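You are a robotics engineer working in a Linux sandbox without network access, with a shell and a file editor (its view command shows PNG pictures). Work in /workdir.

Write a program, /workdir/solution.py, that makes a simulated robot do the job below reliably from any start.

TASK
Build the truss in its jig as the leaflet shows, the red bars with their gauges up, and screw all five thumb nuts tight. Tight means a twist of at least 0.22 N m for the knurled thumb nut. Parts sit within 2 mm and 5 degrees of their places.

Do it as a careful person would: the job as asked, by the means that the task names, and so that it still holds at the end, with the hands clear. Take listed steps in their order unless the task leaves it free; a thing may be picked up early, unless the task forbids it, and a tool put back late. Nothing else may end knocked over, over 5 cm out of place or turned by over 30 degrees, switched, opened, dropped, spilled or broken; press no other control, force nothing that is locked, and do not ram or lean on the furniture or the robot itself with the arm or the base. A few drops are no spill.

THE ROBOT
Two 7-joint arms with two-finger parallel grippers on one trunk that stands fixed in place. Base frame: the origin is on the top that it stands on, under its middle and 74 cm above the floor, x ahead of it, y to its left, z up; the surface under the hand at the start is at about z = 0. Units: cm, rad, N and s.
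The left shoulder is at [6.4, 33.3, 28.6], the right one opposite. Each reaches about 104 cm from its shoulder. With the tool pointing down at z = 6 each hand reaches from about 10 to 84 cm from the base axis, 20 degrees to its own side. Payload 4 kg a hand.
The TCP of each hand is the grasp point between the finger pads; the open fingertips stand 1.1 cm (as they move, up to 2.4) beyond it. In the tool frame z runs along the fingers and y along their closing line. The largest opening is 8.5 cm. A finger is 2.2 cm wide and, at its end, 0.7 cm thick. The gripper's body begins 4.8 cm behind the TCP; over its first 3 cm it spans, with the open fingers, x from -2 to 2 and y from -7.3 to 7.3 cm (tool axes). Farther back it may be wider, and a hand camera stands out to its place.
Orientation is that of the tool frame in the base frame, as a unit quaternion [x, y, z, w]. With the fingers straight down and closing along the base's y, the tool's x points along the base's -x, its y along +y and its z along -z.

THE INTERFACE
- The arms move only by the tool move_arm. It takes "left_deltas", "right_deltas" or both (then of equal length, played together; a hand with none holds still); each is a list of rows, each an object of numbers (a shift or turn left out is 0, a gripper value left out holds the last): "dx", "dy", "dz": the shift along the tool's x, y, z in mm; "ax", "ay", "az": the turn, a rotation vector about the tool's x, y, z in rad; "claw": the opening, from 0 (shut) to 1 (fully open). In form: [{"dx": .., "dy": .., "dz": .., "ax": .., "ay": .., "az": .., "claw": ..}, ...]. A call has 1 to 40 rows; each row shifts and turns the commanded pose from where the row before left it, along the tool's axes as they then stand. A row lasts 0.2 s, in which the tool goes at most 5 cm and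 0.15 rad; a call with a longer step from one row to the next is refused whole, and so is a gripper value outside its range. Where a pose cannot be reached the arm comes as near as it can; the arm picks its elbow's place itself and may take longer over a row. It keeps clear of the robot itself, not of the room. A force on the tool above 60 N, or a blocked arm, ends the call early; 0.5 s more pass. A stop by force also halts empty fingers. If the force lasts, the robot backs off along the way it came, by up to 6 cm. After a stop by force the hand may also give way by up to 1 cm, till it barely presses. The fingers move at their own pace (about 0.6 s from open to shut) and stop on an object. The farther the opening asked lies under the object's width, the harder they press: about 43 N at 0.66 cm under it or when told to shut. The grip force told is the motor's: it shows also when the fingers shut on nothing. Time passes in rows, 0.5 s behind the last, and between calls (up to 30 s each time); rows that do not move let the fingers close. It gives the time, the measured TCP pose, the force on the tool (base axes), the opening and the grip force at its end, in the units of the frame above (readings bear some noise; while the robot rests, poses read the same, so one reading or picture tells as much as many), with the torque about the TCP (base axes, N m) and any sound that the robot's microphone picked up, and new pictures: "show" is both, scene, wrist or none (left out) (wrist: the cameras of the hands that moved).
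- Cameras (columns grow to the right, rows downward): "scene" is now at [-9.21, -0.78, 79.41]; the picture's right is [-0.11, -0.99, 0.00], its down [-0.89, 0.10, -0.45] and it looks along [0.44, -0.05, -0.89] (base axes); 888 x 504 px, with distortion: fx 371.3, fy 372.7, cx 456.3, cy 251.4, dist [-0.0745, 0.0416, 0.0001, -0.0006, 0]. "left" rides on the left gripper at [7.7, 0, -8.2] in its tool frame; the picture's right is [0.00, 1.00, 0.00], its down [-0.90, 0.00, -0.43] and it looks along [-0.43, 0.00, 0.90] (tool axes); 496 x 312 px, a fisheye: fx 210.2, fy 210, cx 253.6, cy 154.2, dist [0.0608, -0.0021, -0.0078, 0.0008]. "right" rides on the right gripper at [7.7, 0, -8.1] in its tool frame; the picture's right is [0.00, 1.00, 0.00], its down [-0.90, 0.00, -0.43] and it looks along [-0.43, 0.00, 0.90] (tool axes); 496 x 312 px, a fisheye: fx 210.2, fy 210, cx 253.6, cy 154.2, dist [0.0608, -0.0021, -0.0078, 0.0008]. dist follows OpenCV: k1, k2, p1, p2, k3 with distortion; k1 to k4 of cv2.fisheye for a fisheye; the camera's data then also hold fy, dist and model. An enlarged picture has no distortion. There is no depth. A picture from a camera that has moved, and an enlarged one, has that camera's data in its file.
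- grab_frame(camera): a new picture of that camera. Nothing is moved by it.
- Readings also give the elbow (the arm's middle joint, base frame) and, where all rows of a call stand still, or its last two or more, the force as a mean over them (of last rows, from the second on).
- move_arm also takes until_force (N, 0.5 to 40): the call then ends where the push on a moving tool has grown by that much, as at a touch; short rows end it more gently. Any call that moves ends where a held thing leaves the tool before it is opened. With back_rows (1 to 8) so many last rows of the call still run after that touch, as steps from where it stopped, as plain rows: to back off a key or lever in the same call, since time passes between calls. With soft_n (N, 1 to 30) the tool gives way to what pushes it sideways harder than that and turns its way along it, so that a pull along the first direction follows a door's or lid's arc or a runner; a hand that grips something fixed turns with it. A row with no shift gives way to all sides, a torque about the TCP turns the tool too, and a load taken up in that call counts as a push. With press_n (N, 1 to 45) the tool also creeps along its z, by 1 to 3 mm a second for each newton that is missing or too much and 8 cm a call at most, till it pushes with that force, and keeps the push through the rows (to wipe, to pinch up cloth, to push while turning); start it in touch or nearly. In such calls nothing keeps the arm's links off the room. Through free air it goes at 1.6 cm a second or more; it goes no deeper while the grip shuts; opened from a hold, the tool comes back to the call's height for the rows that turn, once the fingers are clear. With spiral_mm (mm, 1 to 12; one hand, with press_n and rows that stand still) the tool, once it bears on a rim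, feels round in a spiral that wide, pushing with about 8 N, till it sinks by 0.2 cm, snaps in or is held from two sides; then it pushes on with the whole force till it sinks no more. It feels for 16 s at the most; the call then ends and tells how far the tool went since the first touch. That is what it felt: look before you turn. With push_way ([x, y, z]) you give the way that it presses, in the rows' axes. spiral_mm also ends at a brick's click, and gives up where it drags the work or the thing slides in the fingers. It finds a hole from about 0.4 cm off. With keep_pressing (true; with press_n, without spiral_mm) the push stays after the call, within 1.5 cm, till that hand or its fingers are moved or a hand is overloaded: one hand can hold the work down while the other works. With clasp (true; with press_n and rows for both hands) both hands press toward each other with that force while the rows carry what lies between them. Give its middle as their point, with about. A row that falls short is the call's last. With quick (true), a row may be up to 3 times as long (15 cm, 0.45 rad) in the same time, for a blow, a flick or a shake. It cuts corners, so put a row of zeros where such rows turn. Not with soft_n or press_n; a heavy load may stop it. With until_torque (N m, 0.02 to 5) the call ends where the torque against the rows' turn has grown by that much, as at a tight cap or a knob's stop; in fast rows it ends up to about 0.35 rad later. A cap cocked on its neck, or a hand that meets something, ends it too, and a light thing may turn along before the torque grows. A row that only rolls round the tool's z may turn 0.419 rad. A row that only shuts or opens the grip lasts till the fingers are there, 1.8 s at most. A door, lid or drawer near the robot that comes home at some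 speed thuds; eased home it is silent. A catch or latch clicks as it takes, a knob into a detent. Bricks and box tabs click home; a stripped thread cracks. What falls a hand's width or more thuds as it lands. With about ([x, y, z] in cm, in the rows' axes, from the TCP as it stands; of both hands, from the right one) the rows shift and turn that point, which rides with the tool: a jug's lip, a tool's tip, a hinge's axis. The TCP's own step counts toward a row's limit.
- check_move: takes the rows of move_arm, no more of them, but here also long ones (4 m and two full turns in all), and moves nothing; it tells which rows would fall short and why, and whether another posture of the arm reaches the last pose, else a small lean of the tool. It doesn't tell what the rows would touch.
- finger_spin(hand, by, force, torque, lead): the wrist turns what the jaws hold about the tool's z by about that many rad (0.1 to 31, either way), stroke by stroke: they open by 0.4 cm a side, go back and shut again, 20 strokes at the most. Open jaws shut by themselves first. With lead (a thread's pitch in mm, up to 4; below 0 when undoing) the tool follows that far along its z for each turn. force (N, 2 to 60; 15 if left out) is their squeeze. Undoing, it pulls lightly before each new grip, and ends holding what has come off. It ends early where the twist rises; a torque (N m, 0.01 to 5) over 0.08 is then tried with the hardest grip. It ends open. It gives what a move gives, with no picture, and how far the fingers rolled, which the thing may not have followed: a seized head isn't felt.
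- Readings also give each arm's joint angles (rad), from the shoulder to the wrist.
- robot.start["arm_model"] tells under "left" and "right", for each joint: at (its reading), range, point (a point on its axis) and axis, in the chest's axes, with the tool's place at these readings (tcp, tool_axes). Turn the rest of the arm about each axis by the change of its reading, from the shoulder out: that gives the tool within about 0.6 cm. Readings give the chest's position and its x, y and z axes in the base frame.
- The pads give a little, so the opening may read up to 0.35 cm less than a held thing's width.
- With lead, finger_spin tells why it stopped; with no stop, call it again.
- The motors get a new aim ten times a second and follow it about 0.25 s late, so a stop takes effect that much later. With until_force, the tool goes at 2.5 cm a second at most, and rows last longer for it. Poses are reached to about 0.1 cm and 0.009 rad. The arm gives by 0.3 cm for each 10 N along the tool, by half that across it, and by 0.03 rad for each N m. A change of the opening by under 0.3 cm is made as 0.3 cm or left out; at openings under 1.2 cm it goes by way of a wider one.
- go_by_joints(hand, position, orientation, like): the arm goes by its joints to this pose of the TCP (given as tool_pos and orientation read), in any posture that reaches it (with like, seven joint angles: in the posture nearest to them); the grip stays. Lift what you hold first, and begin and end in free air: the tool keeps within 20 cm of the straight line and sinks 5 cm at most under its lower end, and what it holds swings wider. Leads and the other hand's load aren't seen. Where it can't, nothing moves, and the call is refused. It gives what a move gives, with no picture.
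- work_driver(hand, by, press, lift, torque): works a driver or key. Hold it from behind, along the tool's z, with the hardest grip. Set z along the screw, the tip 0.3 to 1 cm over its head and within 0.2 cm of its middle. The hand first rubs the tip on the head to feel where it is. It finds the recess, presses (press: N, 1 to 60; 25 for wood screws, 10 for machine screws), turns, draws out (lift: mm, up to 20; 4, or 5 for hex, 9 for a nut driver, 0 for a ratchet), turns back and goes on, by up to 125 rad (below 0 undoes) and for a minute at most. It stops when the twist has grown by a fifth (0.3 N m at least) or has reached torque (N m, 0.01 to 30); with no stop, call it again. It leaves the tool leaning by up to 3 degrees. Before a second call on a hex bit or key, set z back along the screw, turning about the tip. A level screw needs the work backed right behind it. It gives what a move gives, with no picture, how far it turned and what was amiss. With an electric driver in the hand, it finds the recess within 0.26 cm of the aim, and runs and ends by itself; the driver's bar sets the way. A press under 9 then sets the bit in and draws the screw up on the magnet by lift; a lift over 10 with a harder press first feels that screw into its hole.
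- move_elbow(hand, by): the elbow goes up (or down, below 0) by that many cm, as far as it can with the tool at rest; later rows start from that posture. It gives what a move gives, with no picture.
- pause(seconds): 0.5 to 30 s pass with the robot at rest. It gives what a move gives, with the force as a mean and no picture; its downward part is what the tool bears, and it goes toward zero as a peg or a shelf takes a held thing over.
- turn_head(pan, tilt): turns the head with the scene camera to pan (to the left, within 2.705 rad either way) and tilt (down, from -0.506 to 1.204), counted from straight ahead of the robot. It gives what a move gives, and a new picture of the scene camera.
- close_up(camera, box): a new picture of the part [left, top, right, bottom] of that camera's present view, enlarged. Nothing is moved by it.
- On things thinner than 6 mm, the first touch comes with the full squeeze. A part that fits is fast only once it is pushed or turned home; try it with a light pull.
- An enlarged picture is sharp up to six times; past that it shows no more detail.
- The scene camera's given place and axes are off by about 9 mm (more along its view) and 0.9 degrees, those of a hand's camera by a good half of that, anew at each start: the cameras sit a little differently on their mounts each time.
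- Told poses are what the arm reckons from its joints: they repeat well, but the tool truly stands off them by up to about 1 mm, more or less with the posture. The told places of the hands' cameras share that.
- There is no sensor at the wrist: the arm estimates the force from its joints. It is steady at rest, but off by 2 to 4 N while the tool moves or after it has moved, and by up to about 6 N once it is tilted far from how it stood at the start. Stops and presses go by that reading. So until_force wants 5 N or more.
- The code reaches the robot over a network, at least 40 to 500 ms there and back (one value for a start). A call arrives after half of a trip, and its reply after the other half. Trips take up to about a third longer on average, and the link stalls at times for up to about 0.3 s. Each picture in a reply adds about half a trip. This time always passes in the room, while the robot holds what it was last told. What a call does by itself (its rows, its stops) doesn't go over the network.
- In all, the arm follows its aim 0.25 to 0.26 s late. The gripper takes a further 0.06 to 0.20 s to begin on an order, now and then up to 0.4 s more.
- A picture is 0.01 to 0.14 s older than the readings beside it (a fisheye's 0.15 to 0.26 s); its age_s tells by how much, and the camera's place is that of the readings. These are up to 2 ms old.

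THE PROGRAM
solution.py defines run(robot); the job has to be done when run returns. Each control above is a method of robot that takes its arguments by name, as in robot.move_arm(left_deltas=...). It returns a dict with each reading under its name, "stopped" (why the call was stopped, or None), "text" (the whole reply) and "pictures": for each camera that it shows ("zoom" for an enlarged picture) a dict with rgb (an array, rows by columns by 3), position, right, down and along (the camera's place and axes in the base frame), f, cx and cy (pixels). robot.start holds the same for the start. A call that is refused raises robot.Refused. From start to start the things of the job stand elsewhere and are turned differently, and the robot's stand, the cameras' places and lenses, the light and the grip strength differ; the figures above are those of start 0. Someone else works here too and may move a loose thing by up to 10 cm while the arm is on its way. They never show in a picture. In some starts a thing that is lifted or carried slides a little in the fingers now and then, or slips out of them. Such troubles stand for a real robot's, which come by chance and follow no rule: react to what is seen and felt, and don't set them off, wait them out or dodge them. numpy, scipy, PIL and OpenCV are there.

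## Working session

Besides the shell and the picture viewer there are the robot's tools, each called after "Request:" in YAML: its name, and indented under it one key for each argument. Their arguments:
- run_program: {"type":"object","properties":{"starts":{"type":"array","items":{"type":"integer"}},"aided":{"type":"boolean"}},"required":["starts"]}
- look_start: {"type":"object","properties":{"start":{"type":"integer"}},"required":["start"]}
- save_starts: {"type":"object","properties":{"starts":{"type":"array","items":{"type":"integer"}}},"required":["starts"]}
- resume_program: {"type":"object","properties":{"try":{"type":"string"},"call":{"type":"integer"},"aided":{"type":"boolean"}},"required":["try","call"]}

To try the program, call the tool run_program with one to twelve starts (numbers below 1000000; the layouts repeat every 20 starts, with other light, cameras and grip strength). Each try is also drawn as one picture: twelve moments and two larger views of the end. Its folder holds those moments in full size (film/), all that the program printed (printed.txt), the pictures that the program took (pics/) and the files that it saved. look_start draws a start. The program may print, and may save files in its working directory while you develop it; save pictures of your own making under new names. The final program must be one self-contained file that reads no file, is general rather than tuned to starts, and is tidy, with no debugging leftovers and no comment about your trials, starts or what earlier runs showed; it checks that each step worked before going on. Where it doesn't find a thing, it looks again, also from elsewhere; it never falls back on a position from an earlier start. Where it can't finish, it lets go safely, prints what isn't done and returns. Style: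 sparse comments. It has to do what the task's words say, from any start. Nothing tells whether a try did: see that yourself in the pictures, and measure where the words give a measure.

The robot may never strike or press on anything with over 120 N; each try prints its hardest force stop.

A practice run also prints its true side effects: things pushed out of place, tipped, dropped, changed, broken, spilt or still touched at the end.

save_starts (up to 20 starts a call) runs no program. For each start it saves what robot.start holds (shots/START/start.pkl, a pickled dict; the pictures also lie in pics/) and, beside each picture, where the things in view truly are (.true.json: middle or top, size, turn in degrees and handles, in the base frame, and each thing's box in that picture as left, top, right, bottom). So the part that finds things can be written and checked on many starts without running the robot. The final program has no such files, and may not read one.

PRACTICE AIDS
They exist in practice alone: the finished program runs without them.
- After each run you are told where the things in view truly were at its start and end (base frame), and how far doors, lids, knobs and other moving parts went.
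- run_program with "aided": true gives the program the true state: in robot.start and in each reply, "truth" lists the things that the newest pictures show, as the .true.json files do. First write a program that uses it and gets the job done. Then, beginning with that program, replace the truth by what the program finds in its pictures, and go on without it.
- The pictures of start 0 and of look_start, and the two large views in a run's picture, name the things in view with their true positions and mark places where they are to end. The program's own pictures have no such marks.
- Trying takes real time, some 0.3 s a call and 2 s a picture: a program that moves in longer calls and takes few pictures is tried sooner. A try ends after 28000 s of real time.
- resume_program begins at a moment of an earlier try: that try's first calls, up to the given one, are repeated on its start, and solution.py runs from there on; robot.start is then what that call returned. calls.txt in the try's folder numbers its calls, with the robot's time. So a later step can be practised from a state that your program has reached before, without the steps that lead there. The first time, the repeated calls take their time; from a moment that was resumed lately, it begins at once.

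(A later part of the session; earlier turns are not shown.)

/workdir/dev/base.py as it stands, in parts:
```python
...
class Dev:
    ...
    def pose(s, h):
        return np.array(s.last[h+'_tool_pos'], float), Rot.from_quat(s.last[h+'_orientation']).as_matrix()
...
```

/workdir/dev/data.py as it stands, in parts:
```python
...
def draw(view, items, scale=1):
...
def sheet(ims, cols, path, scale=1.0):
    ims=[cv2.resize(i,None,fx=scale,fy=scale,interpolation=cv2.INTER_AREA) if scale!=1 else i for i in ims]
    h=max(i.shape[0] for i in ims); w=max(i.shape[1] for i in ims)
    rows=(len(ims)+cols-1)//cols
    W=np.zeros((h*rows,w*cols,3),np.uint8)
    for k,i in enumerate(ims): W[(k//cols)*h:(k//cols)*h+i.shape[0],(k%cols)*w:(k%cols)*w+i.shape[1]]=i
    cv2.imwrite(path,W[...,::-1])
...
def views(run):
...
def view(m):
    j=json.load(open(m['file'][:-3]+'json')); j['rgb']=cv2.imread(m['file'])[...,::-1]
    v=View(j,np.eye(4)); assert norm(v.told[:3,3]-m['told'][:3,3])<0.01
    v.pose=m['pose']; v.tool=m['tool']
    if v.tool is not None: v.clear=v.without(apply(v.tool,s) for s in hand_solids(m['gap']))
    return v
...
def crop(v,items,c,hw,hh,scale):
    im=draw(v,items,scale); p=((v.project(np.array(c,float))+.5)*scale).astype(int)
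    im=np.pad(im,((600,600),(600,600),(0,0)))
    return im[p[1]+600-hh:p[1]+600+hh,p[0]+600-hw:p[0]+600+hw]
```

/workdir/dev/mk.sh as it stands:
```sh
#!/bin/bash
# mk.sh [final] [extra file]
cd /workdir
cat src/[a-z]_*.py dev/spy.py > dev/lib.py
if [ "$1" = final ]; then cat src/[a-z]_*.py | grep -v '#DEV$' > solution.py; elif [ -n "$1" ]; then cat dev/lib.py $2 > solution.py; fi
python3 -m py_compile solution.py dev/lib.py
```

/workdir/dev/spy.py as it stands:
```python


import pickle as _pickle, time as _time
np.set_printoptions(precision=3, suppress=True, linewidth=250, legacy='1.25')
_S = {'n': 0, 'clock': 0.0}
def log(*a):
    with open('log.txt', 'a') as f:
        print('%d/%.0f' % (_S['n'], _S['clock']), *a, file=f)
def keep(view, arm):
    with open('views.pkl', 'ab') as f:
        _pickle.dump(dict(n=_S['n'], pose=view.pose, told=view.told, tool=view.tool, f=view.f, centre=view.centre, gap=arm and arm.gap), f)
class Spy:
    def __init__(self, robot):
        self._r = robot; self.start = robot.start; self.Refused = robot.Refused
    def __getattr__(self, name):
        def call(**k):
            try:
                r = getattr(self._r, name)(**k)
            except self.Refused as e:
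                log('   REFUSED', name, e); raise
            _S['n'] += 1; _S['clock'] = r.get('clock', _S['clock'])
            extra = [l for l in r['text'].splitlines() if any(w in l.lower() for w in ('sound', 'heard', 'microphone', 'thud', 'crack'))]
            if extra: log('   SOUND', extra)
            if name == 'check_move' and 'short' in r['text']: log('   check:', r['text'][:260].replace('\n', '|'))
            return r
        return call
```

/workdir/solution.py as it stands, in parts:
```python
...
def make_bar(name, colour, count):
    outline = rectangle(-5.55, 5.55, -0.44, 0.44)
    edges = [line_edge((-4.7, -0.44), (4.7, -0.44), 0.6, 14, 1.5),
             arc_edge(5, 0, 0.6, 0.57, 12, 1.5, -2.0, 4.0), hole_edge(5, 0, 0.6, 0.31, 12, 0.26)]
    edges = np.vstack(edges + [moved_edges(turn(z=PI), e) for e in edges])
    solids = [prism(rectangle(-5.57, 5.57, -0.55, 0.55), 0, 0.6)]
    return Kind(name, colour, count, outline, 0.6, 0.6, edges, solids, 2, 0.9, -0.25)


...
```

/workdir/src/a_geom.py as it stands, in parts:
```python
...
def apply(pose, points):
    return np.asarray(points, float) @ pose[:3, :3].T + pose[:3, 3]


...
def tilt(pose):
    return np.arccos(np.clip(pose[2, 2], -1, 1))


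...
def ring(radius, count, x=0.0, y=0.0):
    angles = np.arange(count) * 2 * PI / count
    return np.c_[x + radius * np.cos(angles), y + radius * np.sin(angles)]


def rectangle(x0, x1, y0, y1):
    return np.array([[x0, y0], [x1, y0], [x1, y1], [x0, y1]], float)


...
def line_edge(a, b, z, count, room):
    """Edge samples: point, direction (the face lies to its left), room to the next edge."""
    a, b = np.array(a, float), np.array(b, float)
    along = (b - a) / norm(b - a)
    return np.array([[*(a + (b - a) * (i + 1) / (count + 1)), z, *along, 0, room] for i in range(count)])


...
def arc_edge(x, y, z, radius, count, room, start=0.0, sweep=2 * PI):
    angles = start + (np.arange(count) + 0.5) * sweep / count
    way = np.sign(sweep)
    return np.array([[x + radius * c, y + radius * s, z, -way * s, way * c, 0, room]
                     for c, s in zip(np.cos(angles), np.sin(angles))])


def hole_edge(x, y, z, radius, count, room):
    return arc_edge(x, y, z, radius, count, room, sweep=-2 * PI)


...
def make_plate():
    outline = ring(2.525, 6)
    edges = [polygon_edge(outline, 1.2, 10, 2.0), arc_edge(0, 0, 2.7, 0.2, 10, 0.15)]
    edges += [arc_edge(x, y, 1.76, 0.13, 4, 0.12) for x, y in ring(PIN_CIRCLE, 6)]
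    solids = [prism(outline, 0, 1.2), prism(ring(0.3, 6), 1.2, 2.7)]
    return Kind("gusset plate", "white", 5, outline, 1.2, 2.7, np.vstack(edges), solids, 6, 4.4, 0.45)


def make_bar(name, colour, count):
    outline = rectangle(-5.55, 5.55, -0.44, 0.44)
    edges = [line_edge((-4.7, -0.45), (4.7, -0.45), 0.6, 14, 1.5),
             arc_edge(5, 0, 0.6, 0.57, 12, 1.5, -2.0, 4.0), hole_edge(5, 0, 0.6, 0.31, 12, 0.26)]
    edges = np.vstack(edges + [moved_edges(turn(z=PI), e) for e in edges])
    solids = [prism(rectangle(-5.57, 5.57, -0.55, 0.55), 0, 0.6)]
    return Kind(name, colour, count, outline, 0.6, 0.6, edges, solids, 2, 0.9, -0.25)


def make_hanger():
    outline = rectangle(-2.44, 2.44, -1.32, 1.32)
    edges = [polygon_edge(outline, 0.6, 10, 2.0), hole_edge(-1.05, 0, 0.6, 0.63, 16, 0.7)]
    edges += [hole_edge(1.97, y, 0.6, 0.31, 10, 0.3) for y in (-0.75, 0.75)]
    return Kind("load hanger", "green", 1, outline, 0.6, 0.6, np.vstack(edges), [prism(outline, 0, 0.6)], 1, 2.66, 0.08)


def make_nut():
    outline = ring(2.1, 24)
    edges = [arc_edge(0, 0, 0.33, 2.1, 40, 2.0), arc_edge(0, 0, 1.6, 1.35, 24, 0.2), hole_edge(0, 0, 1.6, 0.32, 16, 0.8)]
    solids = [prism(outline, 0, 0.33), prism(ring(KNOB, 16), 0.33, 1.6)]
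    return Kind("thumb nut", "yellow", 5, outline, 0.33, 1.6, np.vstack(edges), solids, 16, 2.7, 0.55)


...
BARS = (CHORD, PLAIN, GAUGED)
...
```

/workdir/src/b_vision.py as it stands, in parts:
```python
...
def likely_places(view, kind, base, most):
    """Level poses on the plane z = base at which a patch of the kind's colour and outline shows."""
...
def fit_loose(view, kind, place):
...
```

```bash
cd /workdir && sed -n 1,140p runs/010_start0/log.txt | cut -c1-220
```

```text
23/40 cal right [ 0.324  0.054 -0.194] [-0.004 -0.008  0.005] [31.812  0.596] 2.9899 [(1.0, 0.04), (0.98, 0.04), (1.0, 0.03), (1.0, 0.03), (1.0, 0.02)]
40/63 cal left [0.617 0.105 1.117] [-0.006 -0.002 -0.006] [31.848  0.41 ] 2.9918 [(1.0, 0.05), (0.99, 0.03), (0.97, 0.03), (0.99, 0.02), (0.96, 0.04)]
42/68 scene cal 0.6044444444444445 [-0.191  1.567 -1.002]
43/68   found gusset plate [35.126 24.259  0.692] 0.02 1.0
43/68   found gusset plate [43.559 32.681  0.787] 0.01 1.0
43/68   found gusset plate [34.955 34.844  0.684] 0.02 1.0
43/68   found gusset plate [22.27  33.486  0.253] 0.28 1.0
43/68   found gusset plate [43.366 19.514  0.413] 0.27 1.0
43/68   found load hanger [26.537 24.145  1.859] 0.02 0.96
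44/68   found blue bar [ 43.02  -24.503   1.435] 0.08 0.94
44/68   found blue bar [ 43.188 -41.637   1.506] 0.06 0.9
44/68   found blue bar [ 43.062 -34.778   1.504] 0.07 0.9
44/68   found white bar [ 42.95  -31.231   1.83 ] 0.03 1.0
44/68   found white bar [ 43.026 -44.908   1.834] 0.03 1.0
44/68   found red bar [ 42.988 -38.24    1.445] 0.13 0.87
44/68   found red bar [ 43.186 -27.924   1.484] 0.08 0.88
44/68   found thumb nut [ 25.129 -30.431   0.734] 0.05 0.9
44/68   found thumb nut [ 31.051 -27.477   0.797] 0.05 0.92
44/68   found thumb nut [ 25.126 -39.05    0.836] 0.06 0.92
44/68   found thumb nut [ 32.162 -34.773   0.485] 0.06 0.85
44/68   found thumb nut [ 32.125 -43.375   0.656] 0.06 0.91
44/68 seat 0 gusset plate
44/68   options 119 [(0.78, 'right', 0.0), (0.91, 'right', 0.0), (0.94, 'right', 0.0)]
47/82    look 1.0 [43.01  19.59   0.527] [-0.357  0.075  0.113] [ 0.013 -0.012 -0.003] 0.287
50/87   grip right 4.4 42.3 [ 0.086 -0.012 -0.023] [1.9, -0.3, 1.7] [0.878, 0.922, 0.031, 1.393, -0.358, 0.63, 0.363]
53/90    hold 0.93 0.77 [-0.051  0.075 -0.12 ] [-0.     0.001 -0.001] gap 4.4
53/90    jig 0.98 0.36 [-0.004  0.148  0.007] [-0.    -0.004 -0.002]
54/94    pre [-0.073  0.015  0.897] [-0.004  0.007 -0.002]
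55/96    low [0.027 0.105 0.447] [ 0.007  0.012 -0.004] [-2.6, -3.9, 16.4] [0.801, 0.77, 0.197, 1.662, -0.225, 0.728, 0.408]
56/96    hold 0.94 0.96 [-0.034  0.005 -0.042] [-0.003 -0.003  0.001] gap 4.4
56/96    jig 0.7 0.08 [ 0.036  0.246 -0.011] [ 0.001  0.    -0.001]
56/96    height 0.49 [-0.092  0.104  0.476] [ 0.098 -0.046 -0.447]
60/100    hold 0.94 0.77 [ 0.043 -0.006  0.024] [ 0.002  0.024 -0.002] gap 4.4
60/100    jig 0.98 0.35 [-0.004  0.138  0.008] [-0.001 -0.004 -0.002]
61/103    pre [-0.023  0.085  0.825] [-0.004  0.003  0.004]
62/106    low [-0.003 -0.125  0.225] [-0.003  0.001 -0.   ] [-2.9, -4.2, 14.9] [0.805, 0.784, 0.197, 1.635, -0.197, 0.763, 0.375]
63/106    hold 0.9 0.96 [-0.061  0.005  0.002] [-0.001 -0.021  0.001] gap 4.4
63/106    jig 0.59 0.1 [0.032 0.277 0.036] [-0.     0.    -0.001]
63/106    height 0.29 [ 0.165 -0.06   0.212] [-0.104  0.075 -0.223]
67/109    hold 0.94 0.77 [ 0.061 -0.005 -0.004] [ 0.001  0.021 -0.001] gap 4.4
67/109    jig 0.97 0.36 [0.014 0.152 0.014] [-0.    -0.004 -0.002]
68/113    pre [-0.059  0.009  0.87 ] [ 0.003 -0.002 -0.003]
69/116    low [-0.009 -0.131  0.23 ] [-0.002  0.004  0.005] [-2.5, -4.8, 14.2] [0.81, 0.784, 0.204, 1.637, -0.204, 0.761, 0.377]
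70/116    hold 0.92 0.96 [-0.056  0.005  0.   ] [-0.002 -0.02   0.002] gap 4.4
70/116    jig 0.59 0.1 [0.017 0.287 0.032] [-0.     0.    -0.001]
70/116    height 0.26 [ 0.162 -0.059  0.206] [-0.113  0.074 -0.228]
75/120    jig 0.96 0.34 [-0.036  0.129  0.012] [-0.    -0.003 -0.002]
75/120    sight 1.0 1.0 0.09 0.14 [-0.069  0.005 -0.133] 0.005
75/120 seat 1 gusset plate
75/120   options 115 [(0.24, 'left', 0.0), (0.3, 'left', 0.0), (0.42, 'left', 0.0)]
79/129    look 0.98 [43.328 26.168  0.723] [8.202 1.909 0.031] [0.017 0.011 0.009] 0.004
79/129   options 108 [(0.19, 'left', 0.0), (0.27, 'left', 0.0), (0.34, 'left', 0.0)]
82/133    look 0.99 [43.302 26.06   0.757] [-0.026 -0.108  0.033] [ 0.008 -0.015 -0.004] 0.017
85/137   grip left 4.4 42.4 [-0.002 -0.001 -0.038] [0.6, -0.4, 0.0] [0.6, 0.682, 0.593, 2.096, -0.71, 0.569, -0.016]
88/141    hold 0.9 0.78 [0.026 0.    0.009] [-0.004  0.013  0.001] gap 4.4
88/141    jig 0.88 0.23 [0.036 0.011 0.048] [ 0.001 -0.001 -0.   ]
89/144    pre [0.059 0.016 0.906] [ 0.002  0.002 -0.002]
90/147    low [0.029 0.036 0.066] [-0.001  0.004 -0.001] [-0.7, 3.6, 11.8] [1.07, 0.66, 0.244, 1.95, -0.271, 0.571, 0.552]
91/147    hold 0.94 0.98 [-0.063 -0.001  0.013] [-0.    -0.017 -0.   ] gap 4.4
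91/147    jig 0.68 0.1 [ 0.103 -0.209  0.124] [-0.005  0.     0.007]
91/147    height 0.12 [0.279 0.073 0.001] [-0.023 -0.041 -0.066]
96/151    jig 0.97 0.24 [-0.07   0.199  0.004] [ 0.005 -0.003 -0.007]
96/151    sight 0.93 1.0 0.1 0.04 [0.016 0.094 0.024] 0.005
96/151 seat 2 gusset plate
96/151   options 80 [(0.22, 'left', 0.0), (0.26, 'left', 0.0), (0.35, 'left', 0.0)]
99/156    look 1.0 [43.466 32.695  0.664] [-0.093  0.014 -0.122] [ 0.012  0.004 -0.004] 0.006
102/159   grip left 4.4 34.9 [ 0.094 -0.025 -0.03 ] [0.0, 0.9, -1.2] [0.257, 0.635, 0.346, 2.101, -0.452, 0.475, 0.956]
105/164    hold 0.97 0.78 [-0.019  0.009 -0.117] [-0.008  0.019 -0.002] gap 4.4
105/164    jig 0.8 0.17 [0.038 0.057 0.003] [-0.001  0.001  0.006]
106/168    pre [ 0.017 -0.049  0.879] [-0.001 -0.004 -0.003]
107/171    stop stopped in row 11 (left hand): touch []
107/171    low [0.007 0.021 0.249] [-0.007  0.008  0.003] [0.0, 2.0, 2.6] [1.316, 0.557, 0.201, 2.217, -0.267, 0.401, 0.298]
108/171    hold 0.94 0.98 [-0.043 -0.003  0.022] [ 0.    -0.008 -0.001] gap 4.4
108/171    jig 0.67 0.09 [ 0.055 -0.132  0.029] [-0.004  0.    -0.002]
108/171    height 0.24 [0.218 0.056 0.197] [-0.022 -0.017 -0.248]
113/175    jig 0.78 0.16 [ 0.037  0.035 -0.05 ] [0.001 0.002 0.002]
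113/175    sight 0.93 1.0 0.14 0.06 [ 0.015  0.116 -0.044] 0.006
113/175 seat 3 gusset plate
113/175   options 24 [(2.13, 'right', 0.0), (2.4, 'right', 0.09), (2.58, 'right', 0.17)]
115/180    check: right hand would fall short: row 8, 9, 10 (row 8: the arm would meet the other arm; short by 6.8 cm and 0.087 rad; no clear posture reaches the last pose from here; it does with the tool turned by [0.05
116/180    check: right hand would fall short: row 8, 9, 10 (row 8: the arm would meet the other arm; short by 9.3 cm and 0.122 rad; no clear posture reaches the last pose from here; it does with the tool turned by [0.05
117/180    check: right hand would fall short: row 9, 10, 11 (row 9: the arm would meet the other arm; short by 6.3 cm and 0.209 rad; no clear posture reaches the last pose from here; it does with the tool turned by [0.0
117/180   no way right [21.545 33.506  8.256] [67.127  1.467  8.256 -1.693 -0.281 -0.021]
118/180    check: right hand would fall short: row 8, 9, 10 (row 8: the arm would meet the other arm; short by 5.3 cm and 0.07 rad; no clear posture reaches the last pose from here; it does with the tool turned by [0.244
119/180    check: right hand would fall short: row 8, 9, 10 (row 8: the arm would meet the other arm; short by 7.5 cm and 0.105 rad; no clear posture reaches the last pose from here; it does with the tool turned by [0.24
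120/180    check: right hand would fall short: row 9, 10, 11 (row 9: the arm would meet the other arm; short by 4.6 cm and 0.157 rad; no clear posture reaches the last pose from here; it does with the tool turned by [0.2
120/180   no way right [21.693 33.466  8.388] [66.83   1.427  8.388 -1.651 -0.195 -0.04 ]
121/180    check: right hand would fall short: row 8, 9, 10 (row 8: the arm would meet the other arm; short by 2.6 cm and 0.035 rad; another posture of the arm reaches the last pose)
122/180    check: right hand would fall short: row 8, 9, 10 (row 8: the arm would meet the other arm; short by 3.9 cm and 0.052 rad; another posture of the arm reaches the last pose)
123/180    check: right hand would fall short: row 9, 10, 11 (row 9: the arm would meet the other arm; short by 1.9 cm and 0.07 rad; another posture of the arm reaches the last pose)
123/180   no way right [21.844 33.426  8.504] [66.653  1.386  8.504 -1.607 -0.109 -0.051]
124/180    check: right hand would fall short: row 8, 9, 10 (row 8: the arm would meet the other arm; short by 6.8 cm and 0.035 rad; no clear posture reaches the last pose from here; it does with the tool turned by [0.17
125/180    check: right hand would fall short: row 8, 9, 10 (row 8: the arm would meet the other arm; short by 9.3 cm and 0.035 rad; no clear posture reaches the last pose from here; it does with the tool turned by [0.17
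126/180    check: right hand would fall short: row 8, 9, 10 (row 8: the arm would meet the other arm; short by 6.0 cm and 0.07 rad; no clear posture reaches the last pose from here; it does with the tool turned by [0.175
126/180   no way right [21.545 33.506  8.256] [67.127  1.467  8.256 -0.646 -0.281 -0.021]
129/189    look 1.0 [21.967 33.507  0.467] [-0.303  0.022  0.214] [ 0.014 -0.006 -0.009] 0.276
132/193   grip right 4.4 34.7 [-0.112 -0.049 -0.11 ] [0.4, -0.2, 1.5] [1.393, 1.1, 0.134, 0.913, -0.126, 1.061, -1.504]
135/198    hold 0.96 0.76 [ 0.153  0.078 -0.136] [-0.001  0.014  0.003] gap 4.4
135/198    jig 0.58 0.4 [0.019 0.043 0.042] [-0.002 -0.007 -0.002]
136/201    pre [0.011 0.084 0.885] [ 0.003 -0.003 -0.003]
137/204    low [0.041 0.054 0.355] [ 0.012 -0.004 -0.004] [-2.6, -2.1, 18.5] [0.382, 0.604, 0.024, 2.138, -0.665, 0.485, -0.951]
138/204    hold 0.94 0.98 [-0.051  0.037 -0.058] [ 0.005 -0.001 -0.008] gap 4.4
138/204    jig 0.62 0.12 [-0.052 -0.302 -0.005] [ 0.001  0.001 -0.003]
138/204    height 0.49 [0.586 0.432 0.33 ] [-0.13  -0.057 -0.333]
142/207    hold 0.86 0.77 [ 0.073 -0.027 -0.056] [ 0.015  0.018 -0.007] gap 4.4
142/207    jig 0.58 0.4 [0.03  0.041 0.036] [-0.002 -0.006 -0.003]
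143/210    pre [0.023 0.102 0.864] [ 0.002  0.006 -0.005]
144/213    stop stopped in row 11 (right hand): touch []
144/213    low [0.013 0.042 0.454] [ 0.003 -0.002 -0.   ] [0.5, -0.1, 2.4] [0.387, 0.618, 0.044, 2.108, -0.651, 0.539, -0.979]
145/213    hold 0.85 0.96 [-0.072  0.018 -0.012] [ 0.003 -0.011  0.002] gap 4.4
145/213    jig 0.58 0.14 [-0.052 -0.329 -0.008] [ 0.001  0.001 -0.002]
145/213    height 0.52 [0.61  0.398 0.374] [-0.163 -0.016 -0.425]
149/216    hold 0.83 0.77 [ 0.067 -0.038 -0.026] [ 0.014  0.02  -0.003] gap 4.4
149/216    jig 0.5 0.41 [0.08  0.327 0.035] [-0.002 -0.006 -0.002]
152/221   jig again 0.9430051813471503 [-0.063  0.521 -0.042]
155/225    hold 0.83 0.77 [ 0.022 -0.005 -0.018] [0.004 0.003 0.003] gap 4.4
155/225    jig 0.6 0.37 [ 0.137 -0.176  0.063] [-0.    -0.005 -0.006]
156/229    pre [-0.011 -0.022  0.822] [-0.001 -0.005 -0.002]
157/232    stop stopped in row 11 (right hand): touch []
157/232    low [-0.081 -0.042  0.402] [ 0.008 -0.005 -0.006] [-0.6, -1.3, 2.5] [0.368, 0.627, 0.033, 2.1, -0.641, 0.557, -0.976]
158/232    hold 0.98 0.96 [-0.039  0.003  0.028] [-0.002 -0.007  0.004] gap 4.4
158/232    jig 0.31 0.11 [ 0.588  0.116 -0.004] [-0.001 -0.001 -0.009]
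158/232    height 0.45 False [-0.108  0.109 -0.383]
159/233 TROUBLE the gusset plate does not go in
168/251   found gusset plate [34.938 34.832  0.713] 0.02 1.0
168/251   found gusset plate [22.306 33.685  0.208] 0.29 1.0
169/251 seat 3 gusset plate
169/251   options 69 [(0.24, 'left', 0.0), (0.26, 'left', 0.0), (0.36, 'left', 0.0)]
169/251   straighten [0.374, 0.143, 1.346, 1.833, -0.145, 1.281, 0.215]
174/261    look 0.97 [34.916 34.867  0.772] [-0.021  0.036  0.06 ] [ 0.033 -0.015  0.002] 0.019
177/265   grip left 4.4 34.1 [ 0.019  0.033 -0.002] [-0.3, 0.3, -2.4] [-0.08, 0.534, -0.017, 2.361, 0.042, 0.248, -0.552]
180/270    hold 0.88 0.78 [ 0.016 -0.003 -0.017] [-0.004  0.013  0.001] gap 4.4
180/270    jig 0.94 0.39 [ 0.107 -0.162  0.061] [ 0.002 -0.001  0.003]
181/273    pre [-0.079  0.016  0.88 ] [ 0.     0.005 -0.001]
182/276    low [-0.009 -0.044  0.07 ] [-0.004  0.003 -0.001] [-0.8, 3.1, 8.1] [0.728, 0.901, -0.436, 1.464, 0.443, 0.887, -0.11]
183/276    hold 0.91 0.98 [-0.053 -0.005  0.028] [ 0.001 -0.01  -0.001] gap 4.4
183/276    jig 0.48 0.08 [ 0.057 -0.427  0.004] [0.    0.    0.003]
183/276    height 0.1 False [ 0.037  0.024 -0.07 ]
188/280    jig 0.94 0.35 [ 0.093 -0.234  0.065] [0.002 0.    0.003]
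188/280    sight 0.87 1.0 0.09 0.05 [0.009 0.081 0.045] 0.002
```

View /workdir/start0/pics/000_scene.png

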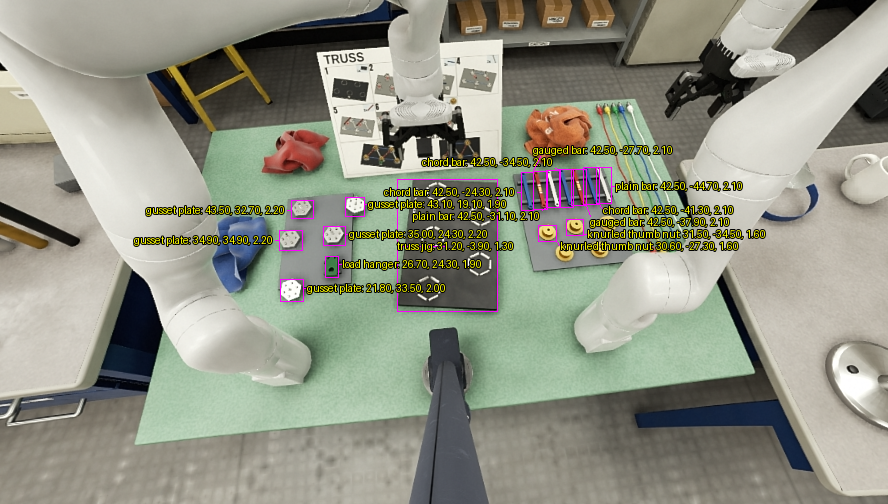

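```bash
cd /workdir && dev/mk.sh && cd dev && time OMP_NUM_THREADS=1 python3 t_res.py
```

```text
none 010_start0 395
none 010_start0 426
none 010_start0 501
none 010_start0 538
none 010_start14 307
none 010_start14 344
none 010_start14 381
none 010_start14 560
none 010_start14 671
('blue bar', 0.26, '') {'far': -0.011, 'near': -0.019, 'side': 0.017}
('blue bar', 1.5, '') {'side': 0.015}
('blue bar', 1.5, 'end') {'far': -0.031, 'near': -0.045, 'side': -0.022}
('gusset plate', 0.12, '') {'far': -0.054, 'near': 0.004, 'side': 0.009}
('gusset plate', 0.15, '') {'far': -0.039, 'near': 0.016, 'side': 0.015}
('gusset plate', 2.0, '') {'far': 0.023, 'near': 0.007, 'side': 0.012}
('load hanger', 0.3, '') {'far': -0.038, 'near': -0.028, 'side': -0.018}
('load hanger', 0.7, '') {'far': -0.007, 'near': -0.048, 'side': -0.019}
('load hanger', 2.0, '') {'far': -0.02, 'side': -0.019}
('load hanger', 2.0, 'x') {'far': -0.027, 'near': -0.003}
('red bar', 0.26, '') {'far': -0.009, 'near': -0.014, 'side': 0.011}
('red bar', 1.5, '') {'side': 0.01}
('red bar', 1.5, 'end') {'far': -0.041, 'near': -0.037, 'side': -0.03}
('thumb nut', 0.2, '') {'near': -0.02, 'side': -0.023}
('thumb nut', 0.8, '') {'far': -0.018, 'near': 0.013, 'side': -0.002}
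('thumb nut', 2.0, '') {'far': -0.006, 'near': -0.003, 'side': -0.006}
('white bar', 0.26, '') {'far': -0.049, 'near': -0.035, 'side': -0.011}
('white bar', 1.5, '') {'side': -0.001}
('white bar', 1.5, 'end') {'far': -0.071, 'near': -0.021, 'side': -0.039}
('blue bar', 'start0') 5 [0.358 0.028 0.868] 0.24
('blue bar', 'start14') 3 [0.303 0.037 0.882] 0.28
('blue bar', 'start17') 8 [0.234 0.026 0.888] 0.07
('blue bar', 'start3') 3 [0.263 0.022 0.882] 0.07
('gusset plate', 'start0') 4 [-0.06   0.011  0.98 ] 0.04
('gusset plate', 'start14') 6 [-0.058  0.01   1.   ] 0.11
('gusset plate', 'start17') 6 [-0.056  0.012  0.971] 0.02
('gusset plate', 'start3') 6 [-0.092  0.009  1.   ] 0.06
('load hanger', 'start0') 1 [-0.145  0.013  0.921] 0.0
('load hanger', 'start14') 2 [0.201 0.014 0.803] 0.02
('red bar', 'start0') 3 [0.333 0.023 0.895] 0.16
('red bar', 'start14') 3 [0.335 0.029 0.895] 0.08
('thumb nut', 'start0') 5 [0.053 0.004 1.   ] 0.26
('thumb nut', 'start14') 1 [0.202 0.031 0.737] 0.0
('white bar', 'start0') 2 [0.017 0.014 0.895] 0.05
('white bar', 'start14') 2 [-0.145  0.03   0.895] 0.08
('white bar', 'start3') 8 [0.238 0.007 0.855] 0.03
real	0m17.318s
user	0m17.139s
sys	0m0.164s
```

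```bash
cd /workdir && grep -n -A22 "seat 5 " runs/010_start14/log.txt | cut -c1-200 | head -60; grep -E "seat |TROUBLE" runs/010_start14/log.txt | cut -c1-100 | head -60
```

```text
156:217/352 seat 5 blue bar
157-217/352   options 35 [(0.37, 'right', 0.0), (1.08, 'right', 0.09), (1.33, 'right', 0.09)]
158-221/363    look 0.88 [36.928 -9.811  1.904] [-0.21  -0.095  0.567] [-0.005  0.061 -0.006] 0.006
159-224/368   grip right 0.88 44.1 [-0.13   0.034  0.073] [1.5, -0.6, -0.4] [0.853, 0.625, 0.291, 2.063, -0.347, 0.501, -0.269]
160-227/372    hold 0.92 0.7 [ 0.377 -0.043 -0.2  ] [-0.     0.023 -0.   ] gap 0.88
161-227/372    jig 0.97 0.24 [-0.013 -0.131 -0.041] [ 0.004 -0.002  0.002]
162-227/372    plate 0 1.0 0.82 [0.055 0.011 0.001] -0.004
163-227/372    plate 1 0.0 0.0 [0. 0. 0.] 0.0
164-228/376    pre [-0.068  0.032  0.822] [-0.004  0.003  0.002]
165-229/378    low [-0.008  0.102  0.212] [-0.006  0.004  0.002] [2.1, -2.9, 12.7] [1.271, 0.855, -0.03, 1.426, 0.049, 0.878, 0.298]
166-230/378    hold 0.79 0.7 [ 0.057  0.008 -0.125] [ 0.001  0.033 -0.   ] gap 0.88
167-230/378    jig 1.0 0.15 [ 0.01  -0.159 -0.024] [ 0.004 -0.     0.001]
168-230/378    plate 0 0.98 0.93 [ 0.036 -0.002  0.016] 0.0
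169-230/378    plate 1 0.0 0.0 [0. 0. 0.] 0.0
170-230/378    height 0.6 [-0.125  0.034  0.369] [ 0.097 -0.002 -0.214]
171-234/382    hold 0.94 0.7 [-0.074 -0.002  0.152] [-0.    -0.016 -0.   ] gap 0.88
172-234/382    jig 0.89 0.26 [-0.031 -0.122 -0.026] [ 0.004 -0.002  0.002]
173-234/382    plate 0 1.0 0.65 [ 0.048 -0.006  0.001] -0.003
174-234/382    plate 1 0.0 0.0 [0. 0. 0.] 0.0
175-235/385    pre [-0.013 -0.012  0.804] [-0.    -0.     0.002]
176-236/388    low [0.007 0.098 0.164] [0.001 0.007 0.002] [1.7, -3.6, 12.6] [1.265, 0.866, -0.04, 1.403, 0.058, 0.906, 0.291]
177-237/388    hold 0.74 0.7 [ 0.043  0.002 -0.098] [-0.001  0.022  0.001] gap 0.88
178-237/388    jig 1.0 0.16 [-0.025 -0.159 -0.034] [ 0.005 -0.001  0.002]
44/72 seat 0 gusset plate
71/123 TROUBLE the gusset plate does not go in
81/139 seat 0 gusset plate
108/183 TROUBLE the gusset plate does not go in
118/200 seat 0 gusset plate
135/226 seat 1 gusset plate
153/257 seat 2 gusset plate
170/284 seat 3 gusset plate
194/321 seat 4 gusset plate
217/352 seat 5 blue bar
249/403 seat 6 blue bar
276/444 TROUBLE the blue bar does not go in
286/459 seat 6 blue bar
304/488 seat 7 blue bar
331/530 TROUBLE the blue bar does not go in
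341/545 seat 7 blue bar
368/588 TROUBLE the blue bar does not go in
378/603 seat 7 blue bar
405/646 TROUBLE the blue bar does not go in
415/661 seat 7 blue bar
446/707 seat 8 white bar
463/732 seat 9 white bar
494/776 seat 10 red bar
511/800 seat 11 red bar
547/860 TROUBLE the red bar does not go in
557/873 seat 11 red bar
584/922 TROUBLE the red bar does not go in
594/935 seat 11 red bar
625/976 seat 12 load hanger
635/995 TROUBLE the load hanger is not in the fingers as it was
645/1008 seat 12 load hanger
658/1028 TROUBLE the load hanger is not in the fingers as it was
668/1040 seat 12 load hanger
685/1065 seat 13 thumb nut
701/1092 TROUBLE the thumb nut is not in the fingers as it was
711/1107 seat 13 thumb nut
726/1134 TROUBLE the thumb nut is not in the fingers as it was
736/1149 seat 13 thumb nut
751/1169 TROUBLE the fingers did not close on a thumb nut
756/1178 seat 13 thumb nut
764/1188 TROUBLE a thumb nut is not where it was seen
767/1195 seat 13 thumb nut
775/1206 TROUBLE a thumb nut is not where it was seen
778/1213 seat 13 thumb nut
794/1231 TROUBLE a thumb nut does not keep its place
797/1238 seat 13 thumb nut
809/1253 TROUBLE a thumb nut is not where it was seen
812/1261 seat 13 thumb nut
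820/1272 TROUBLE a thumb nut is not where it was seen
```

```bash
cd /workdir/dev && cat > t.py <<'E'
from data import *
V=views('010_start14')
ims=[draw(view(V[n]),[]) for n in (221,227,230,237)]
print(ims[0].shape, view(V[221]).f)
sheet(ims,2,'../v/a.png',0.9)
E
OMP_NUM_THREADS=1 python3 t.py
```

```text
(496, 496, 3) 370.9
```

View /workdir/v/a.png

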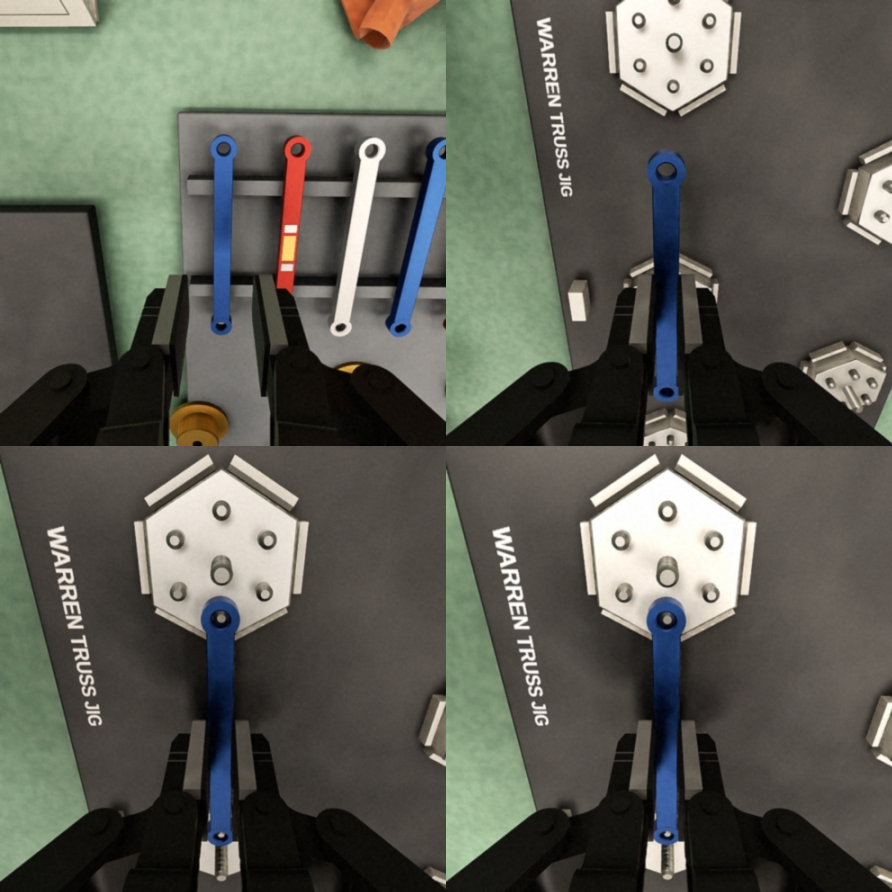

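```bash
cd /workdir && python3 - <<'E'
import re
p='src/a_geom.py'; s=open(p).read()
s=s.replace("arc_edge(5, 0, 0.6, 0.57, 12, 1.5, -2.0, 4.0), hole_edge(5, 0, 0.6, 0.31, 12, 0.26)]","arc_edge(5, 0, 0.6, 0.6, 12, 1.5, -2.0, 4.0), hole_edge(5, 0, 0.6, 0.31, 12, 0.29)]")
s=s.replace("line_edge((-4.7, -0.45), (4.7, -0.45), 0.6, 14, 1.5)","line_edge((-4.7, -0.44), (4.7, -0.44), 0.6, 14, 1.5)")
s=s.replace("rectangle(-5.57, 5.57, -0.55, 0.55)","rectangle(-5.6, 5.6, -0.58, 0.58)")
s=s.replace("outline = ring(2.525, 6)","outline = ring(2.51, 6)")
s=s.replace("rectangle(-2.44, 2.44, -1.32, 1.32)","rectangle(-2.46, 2.46, -1.34, 1.34)")
s=s.replace("hole_edge(-1.05, 0, 0.6, 0.63, 16, 0.7)","hole_edge(-1.05, 0, 0.6, 0.61, 16, 0.7)").replace("hole_edge(1.97, y, 0.6, 0.31, 10, 0.3)","hole_edge(1.97, y, 0.6, 0.29, 10, 0.3)")
s=s.replace("arc_edge(0, 0, 1.6, 1.35, 24, 0.2)","arc_edge(0, 0, 1.6, 1.37, 24, 0.2)")
open(p,'w').write(s)
E
dev/mk.sh; cd dev; cat > t.py <<'E'
from data import *
V=views('010_start14')
v=view(V[221]); ims=[]
for k in BARS:
    for pl in likely_places(v,k,1.8,1):
        f=fit_loose(v,k,pl)
        if not f: print('no',k.name); continue
        print(k.name,f.support,f.seen,f.pose[:3,3],tilt(f.pose))
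        for x in (-5,5):
            c=apply(f.pose,[x,0,.6])
            ims+= [crop(v,[],c,110,110,4),crop(v,[(k,f.pose,(255,255,0))],c,110,110,4)]
sheet(ims,4,'../v/a.png')
E
OMP_NUM_THREADS=1 python3 t.py;  OMP_NUM_THREADS=1 python3 t_res.py
```

```text
blue bar 0.9342105263157895 1.0 [36.866 -9.803  1.781] 0.003935883682601352
white bar 0.9807692307692307 0.6842105263157895 [ 37.15  -16.588   1.769] 0.01947950859800929
red bar 0.9782608695652174 0.6052631578947368 [ 37.029 -13.201   1.755] 0.02500833000562148
('blue bar', 0.29, '') {'far': -0.006, 'near': -0.019, 'side': 0.021}
('blue bar', 1.5, '') {'side': 0.01}
('blue bar', 1.5, 'end') {'far': 0.001, 'near': -0.015, 'side': 0.0}
('gusset plate', 0.12, '') {'far': -0.059, 'near': 0.009, 'side': 0.01}
('gusset plate', 0.15, '') {'far': -0.041, 'near': 0.022, 'side': 0.016}
('gusset plate', 2.0, '') {'far': 0.005, 'near': 0.002, 'side': 0.001}
('load hanger', 0.3, '') {'far': -0.009, 'near': -0.004, 'side': -0.006}
('load hanger', 0.7, '') {'far': 0.008, 'near': -0.035, 'side': -0.005}
('load hanger', 2.0, '') {'far': -0.012, 'side': 0.001}
('load hanger', 2.0, 'x') {'far': 0.008, 'near': 0.004}
('red bar', 0.29, '') {'far': -0.006, 'near': -0.018, 'side': 0.023}
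('red bar', 1.5, '') {'side': 0.005}
('red bar', 1.5, 'end') {'far': -0.004, 'near': -0.008, 'side': -0.001}
('thumb nut', 0.2, '') {'near': -0.004, 'side': -0.003}
('thumb nut', 0.8, '') {'far': -0.014, 'near': 0.008, 'side': -0.003}
('thumb nut', 2.0, '') {'far': -0.004, 'near': -0.005, 'side': -0.007}
('white bar', 0.29, '') {'far': -0.045, 'near': -0.042, 'side': -0.011}
('white bar', 1.5, '') {'side': -0.01}
('white bar', 1.5, 'end') {'far': -0.037, 'near': 0.006, 'side': -0.009}
('blue bar', 'start0') 9 [-0.019  0.008  0.961] 0.04
('blue bar', 'start14') 6 [-0.051  0.008  0.987] 0.09
('blue bar', 'start17') 8 [-0.025  0.005  0.974] 0.02
('blue bar', 'start3') 3 [0.007 0.006 0.961] 0.02
('gusset plate', 'start0') 4 [0.024 0.011 0.979] 0.04
('gusset plate', 'start14') 6 [0.033 0.012 0.993] 0.1
('gusset plate', 'start17') 6 [0.025 0.011 0.979] 0.02
('gusset plate', 'start3') 6 [-0.005  0.009  1.   ] 0.06
('load hanger', 'start0') 1 [-0.278  0.022  0.934] 0.0
('load hanger', 'start14') 3 [0.051 0.014 0.987] 0.02
('red bar', 'start0') 3 [0.048 0.007 0.974] 0.08
('red bar', 'start14') 4 [0.007 0.004 0.987] 0.03
('thumb nut', 'start0') 5 [0.063 0.005 1.   ] 0.26
('thumb nut', 'start14') 1 [0.202 0.031 0.737] 0.0
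('white bar', 'start0') 2 [0.102 0.005 0.928] 0.0
('white bar', 'start14') 2 [0.003 0.003 0.967] 0.01
('white bar', 'start3') 8 [0.286 0.024 0.921] 0.01
```

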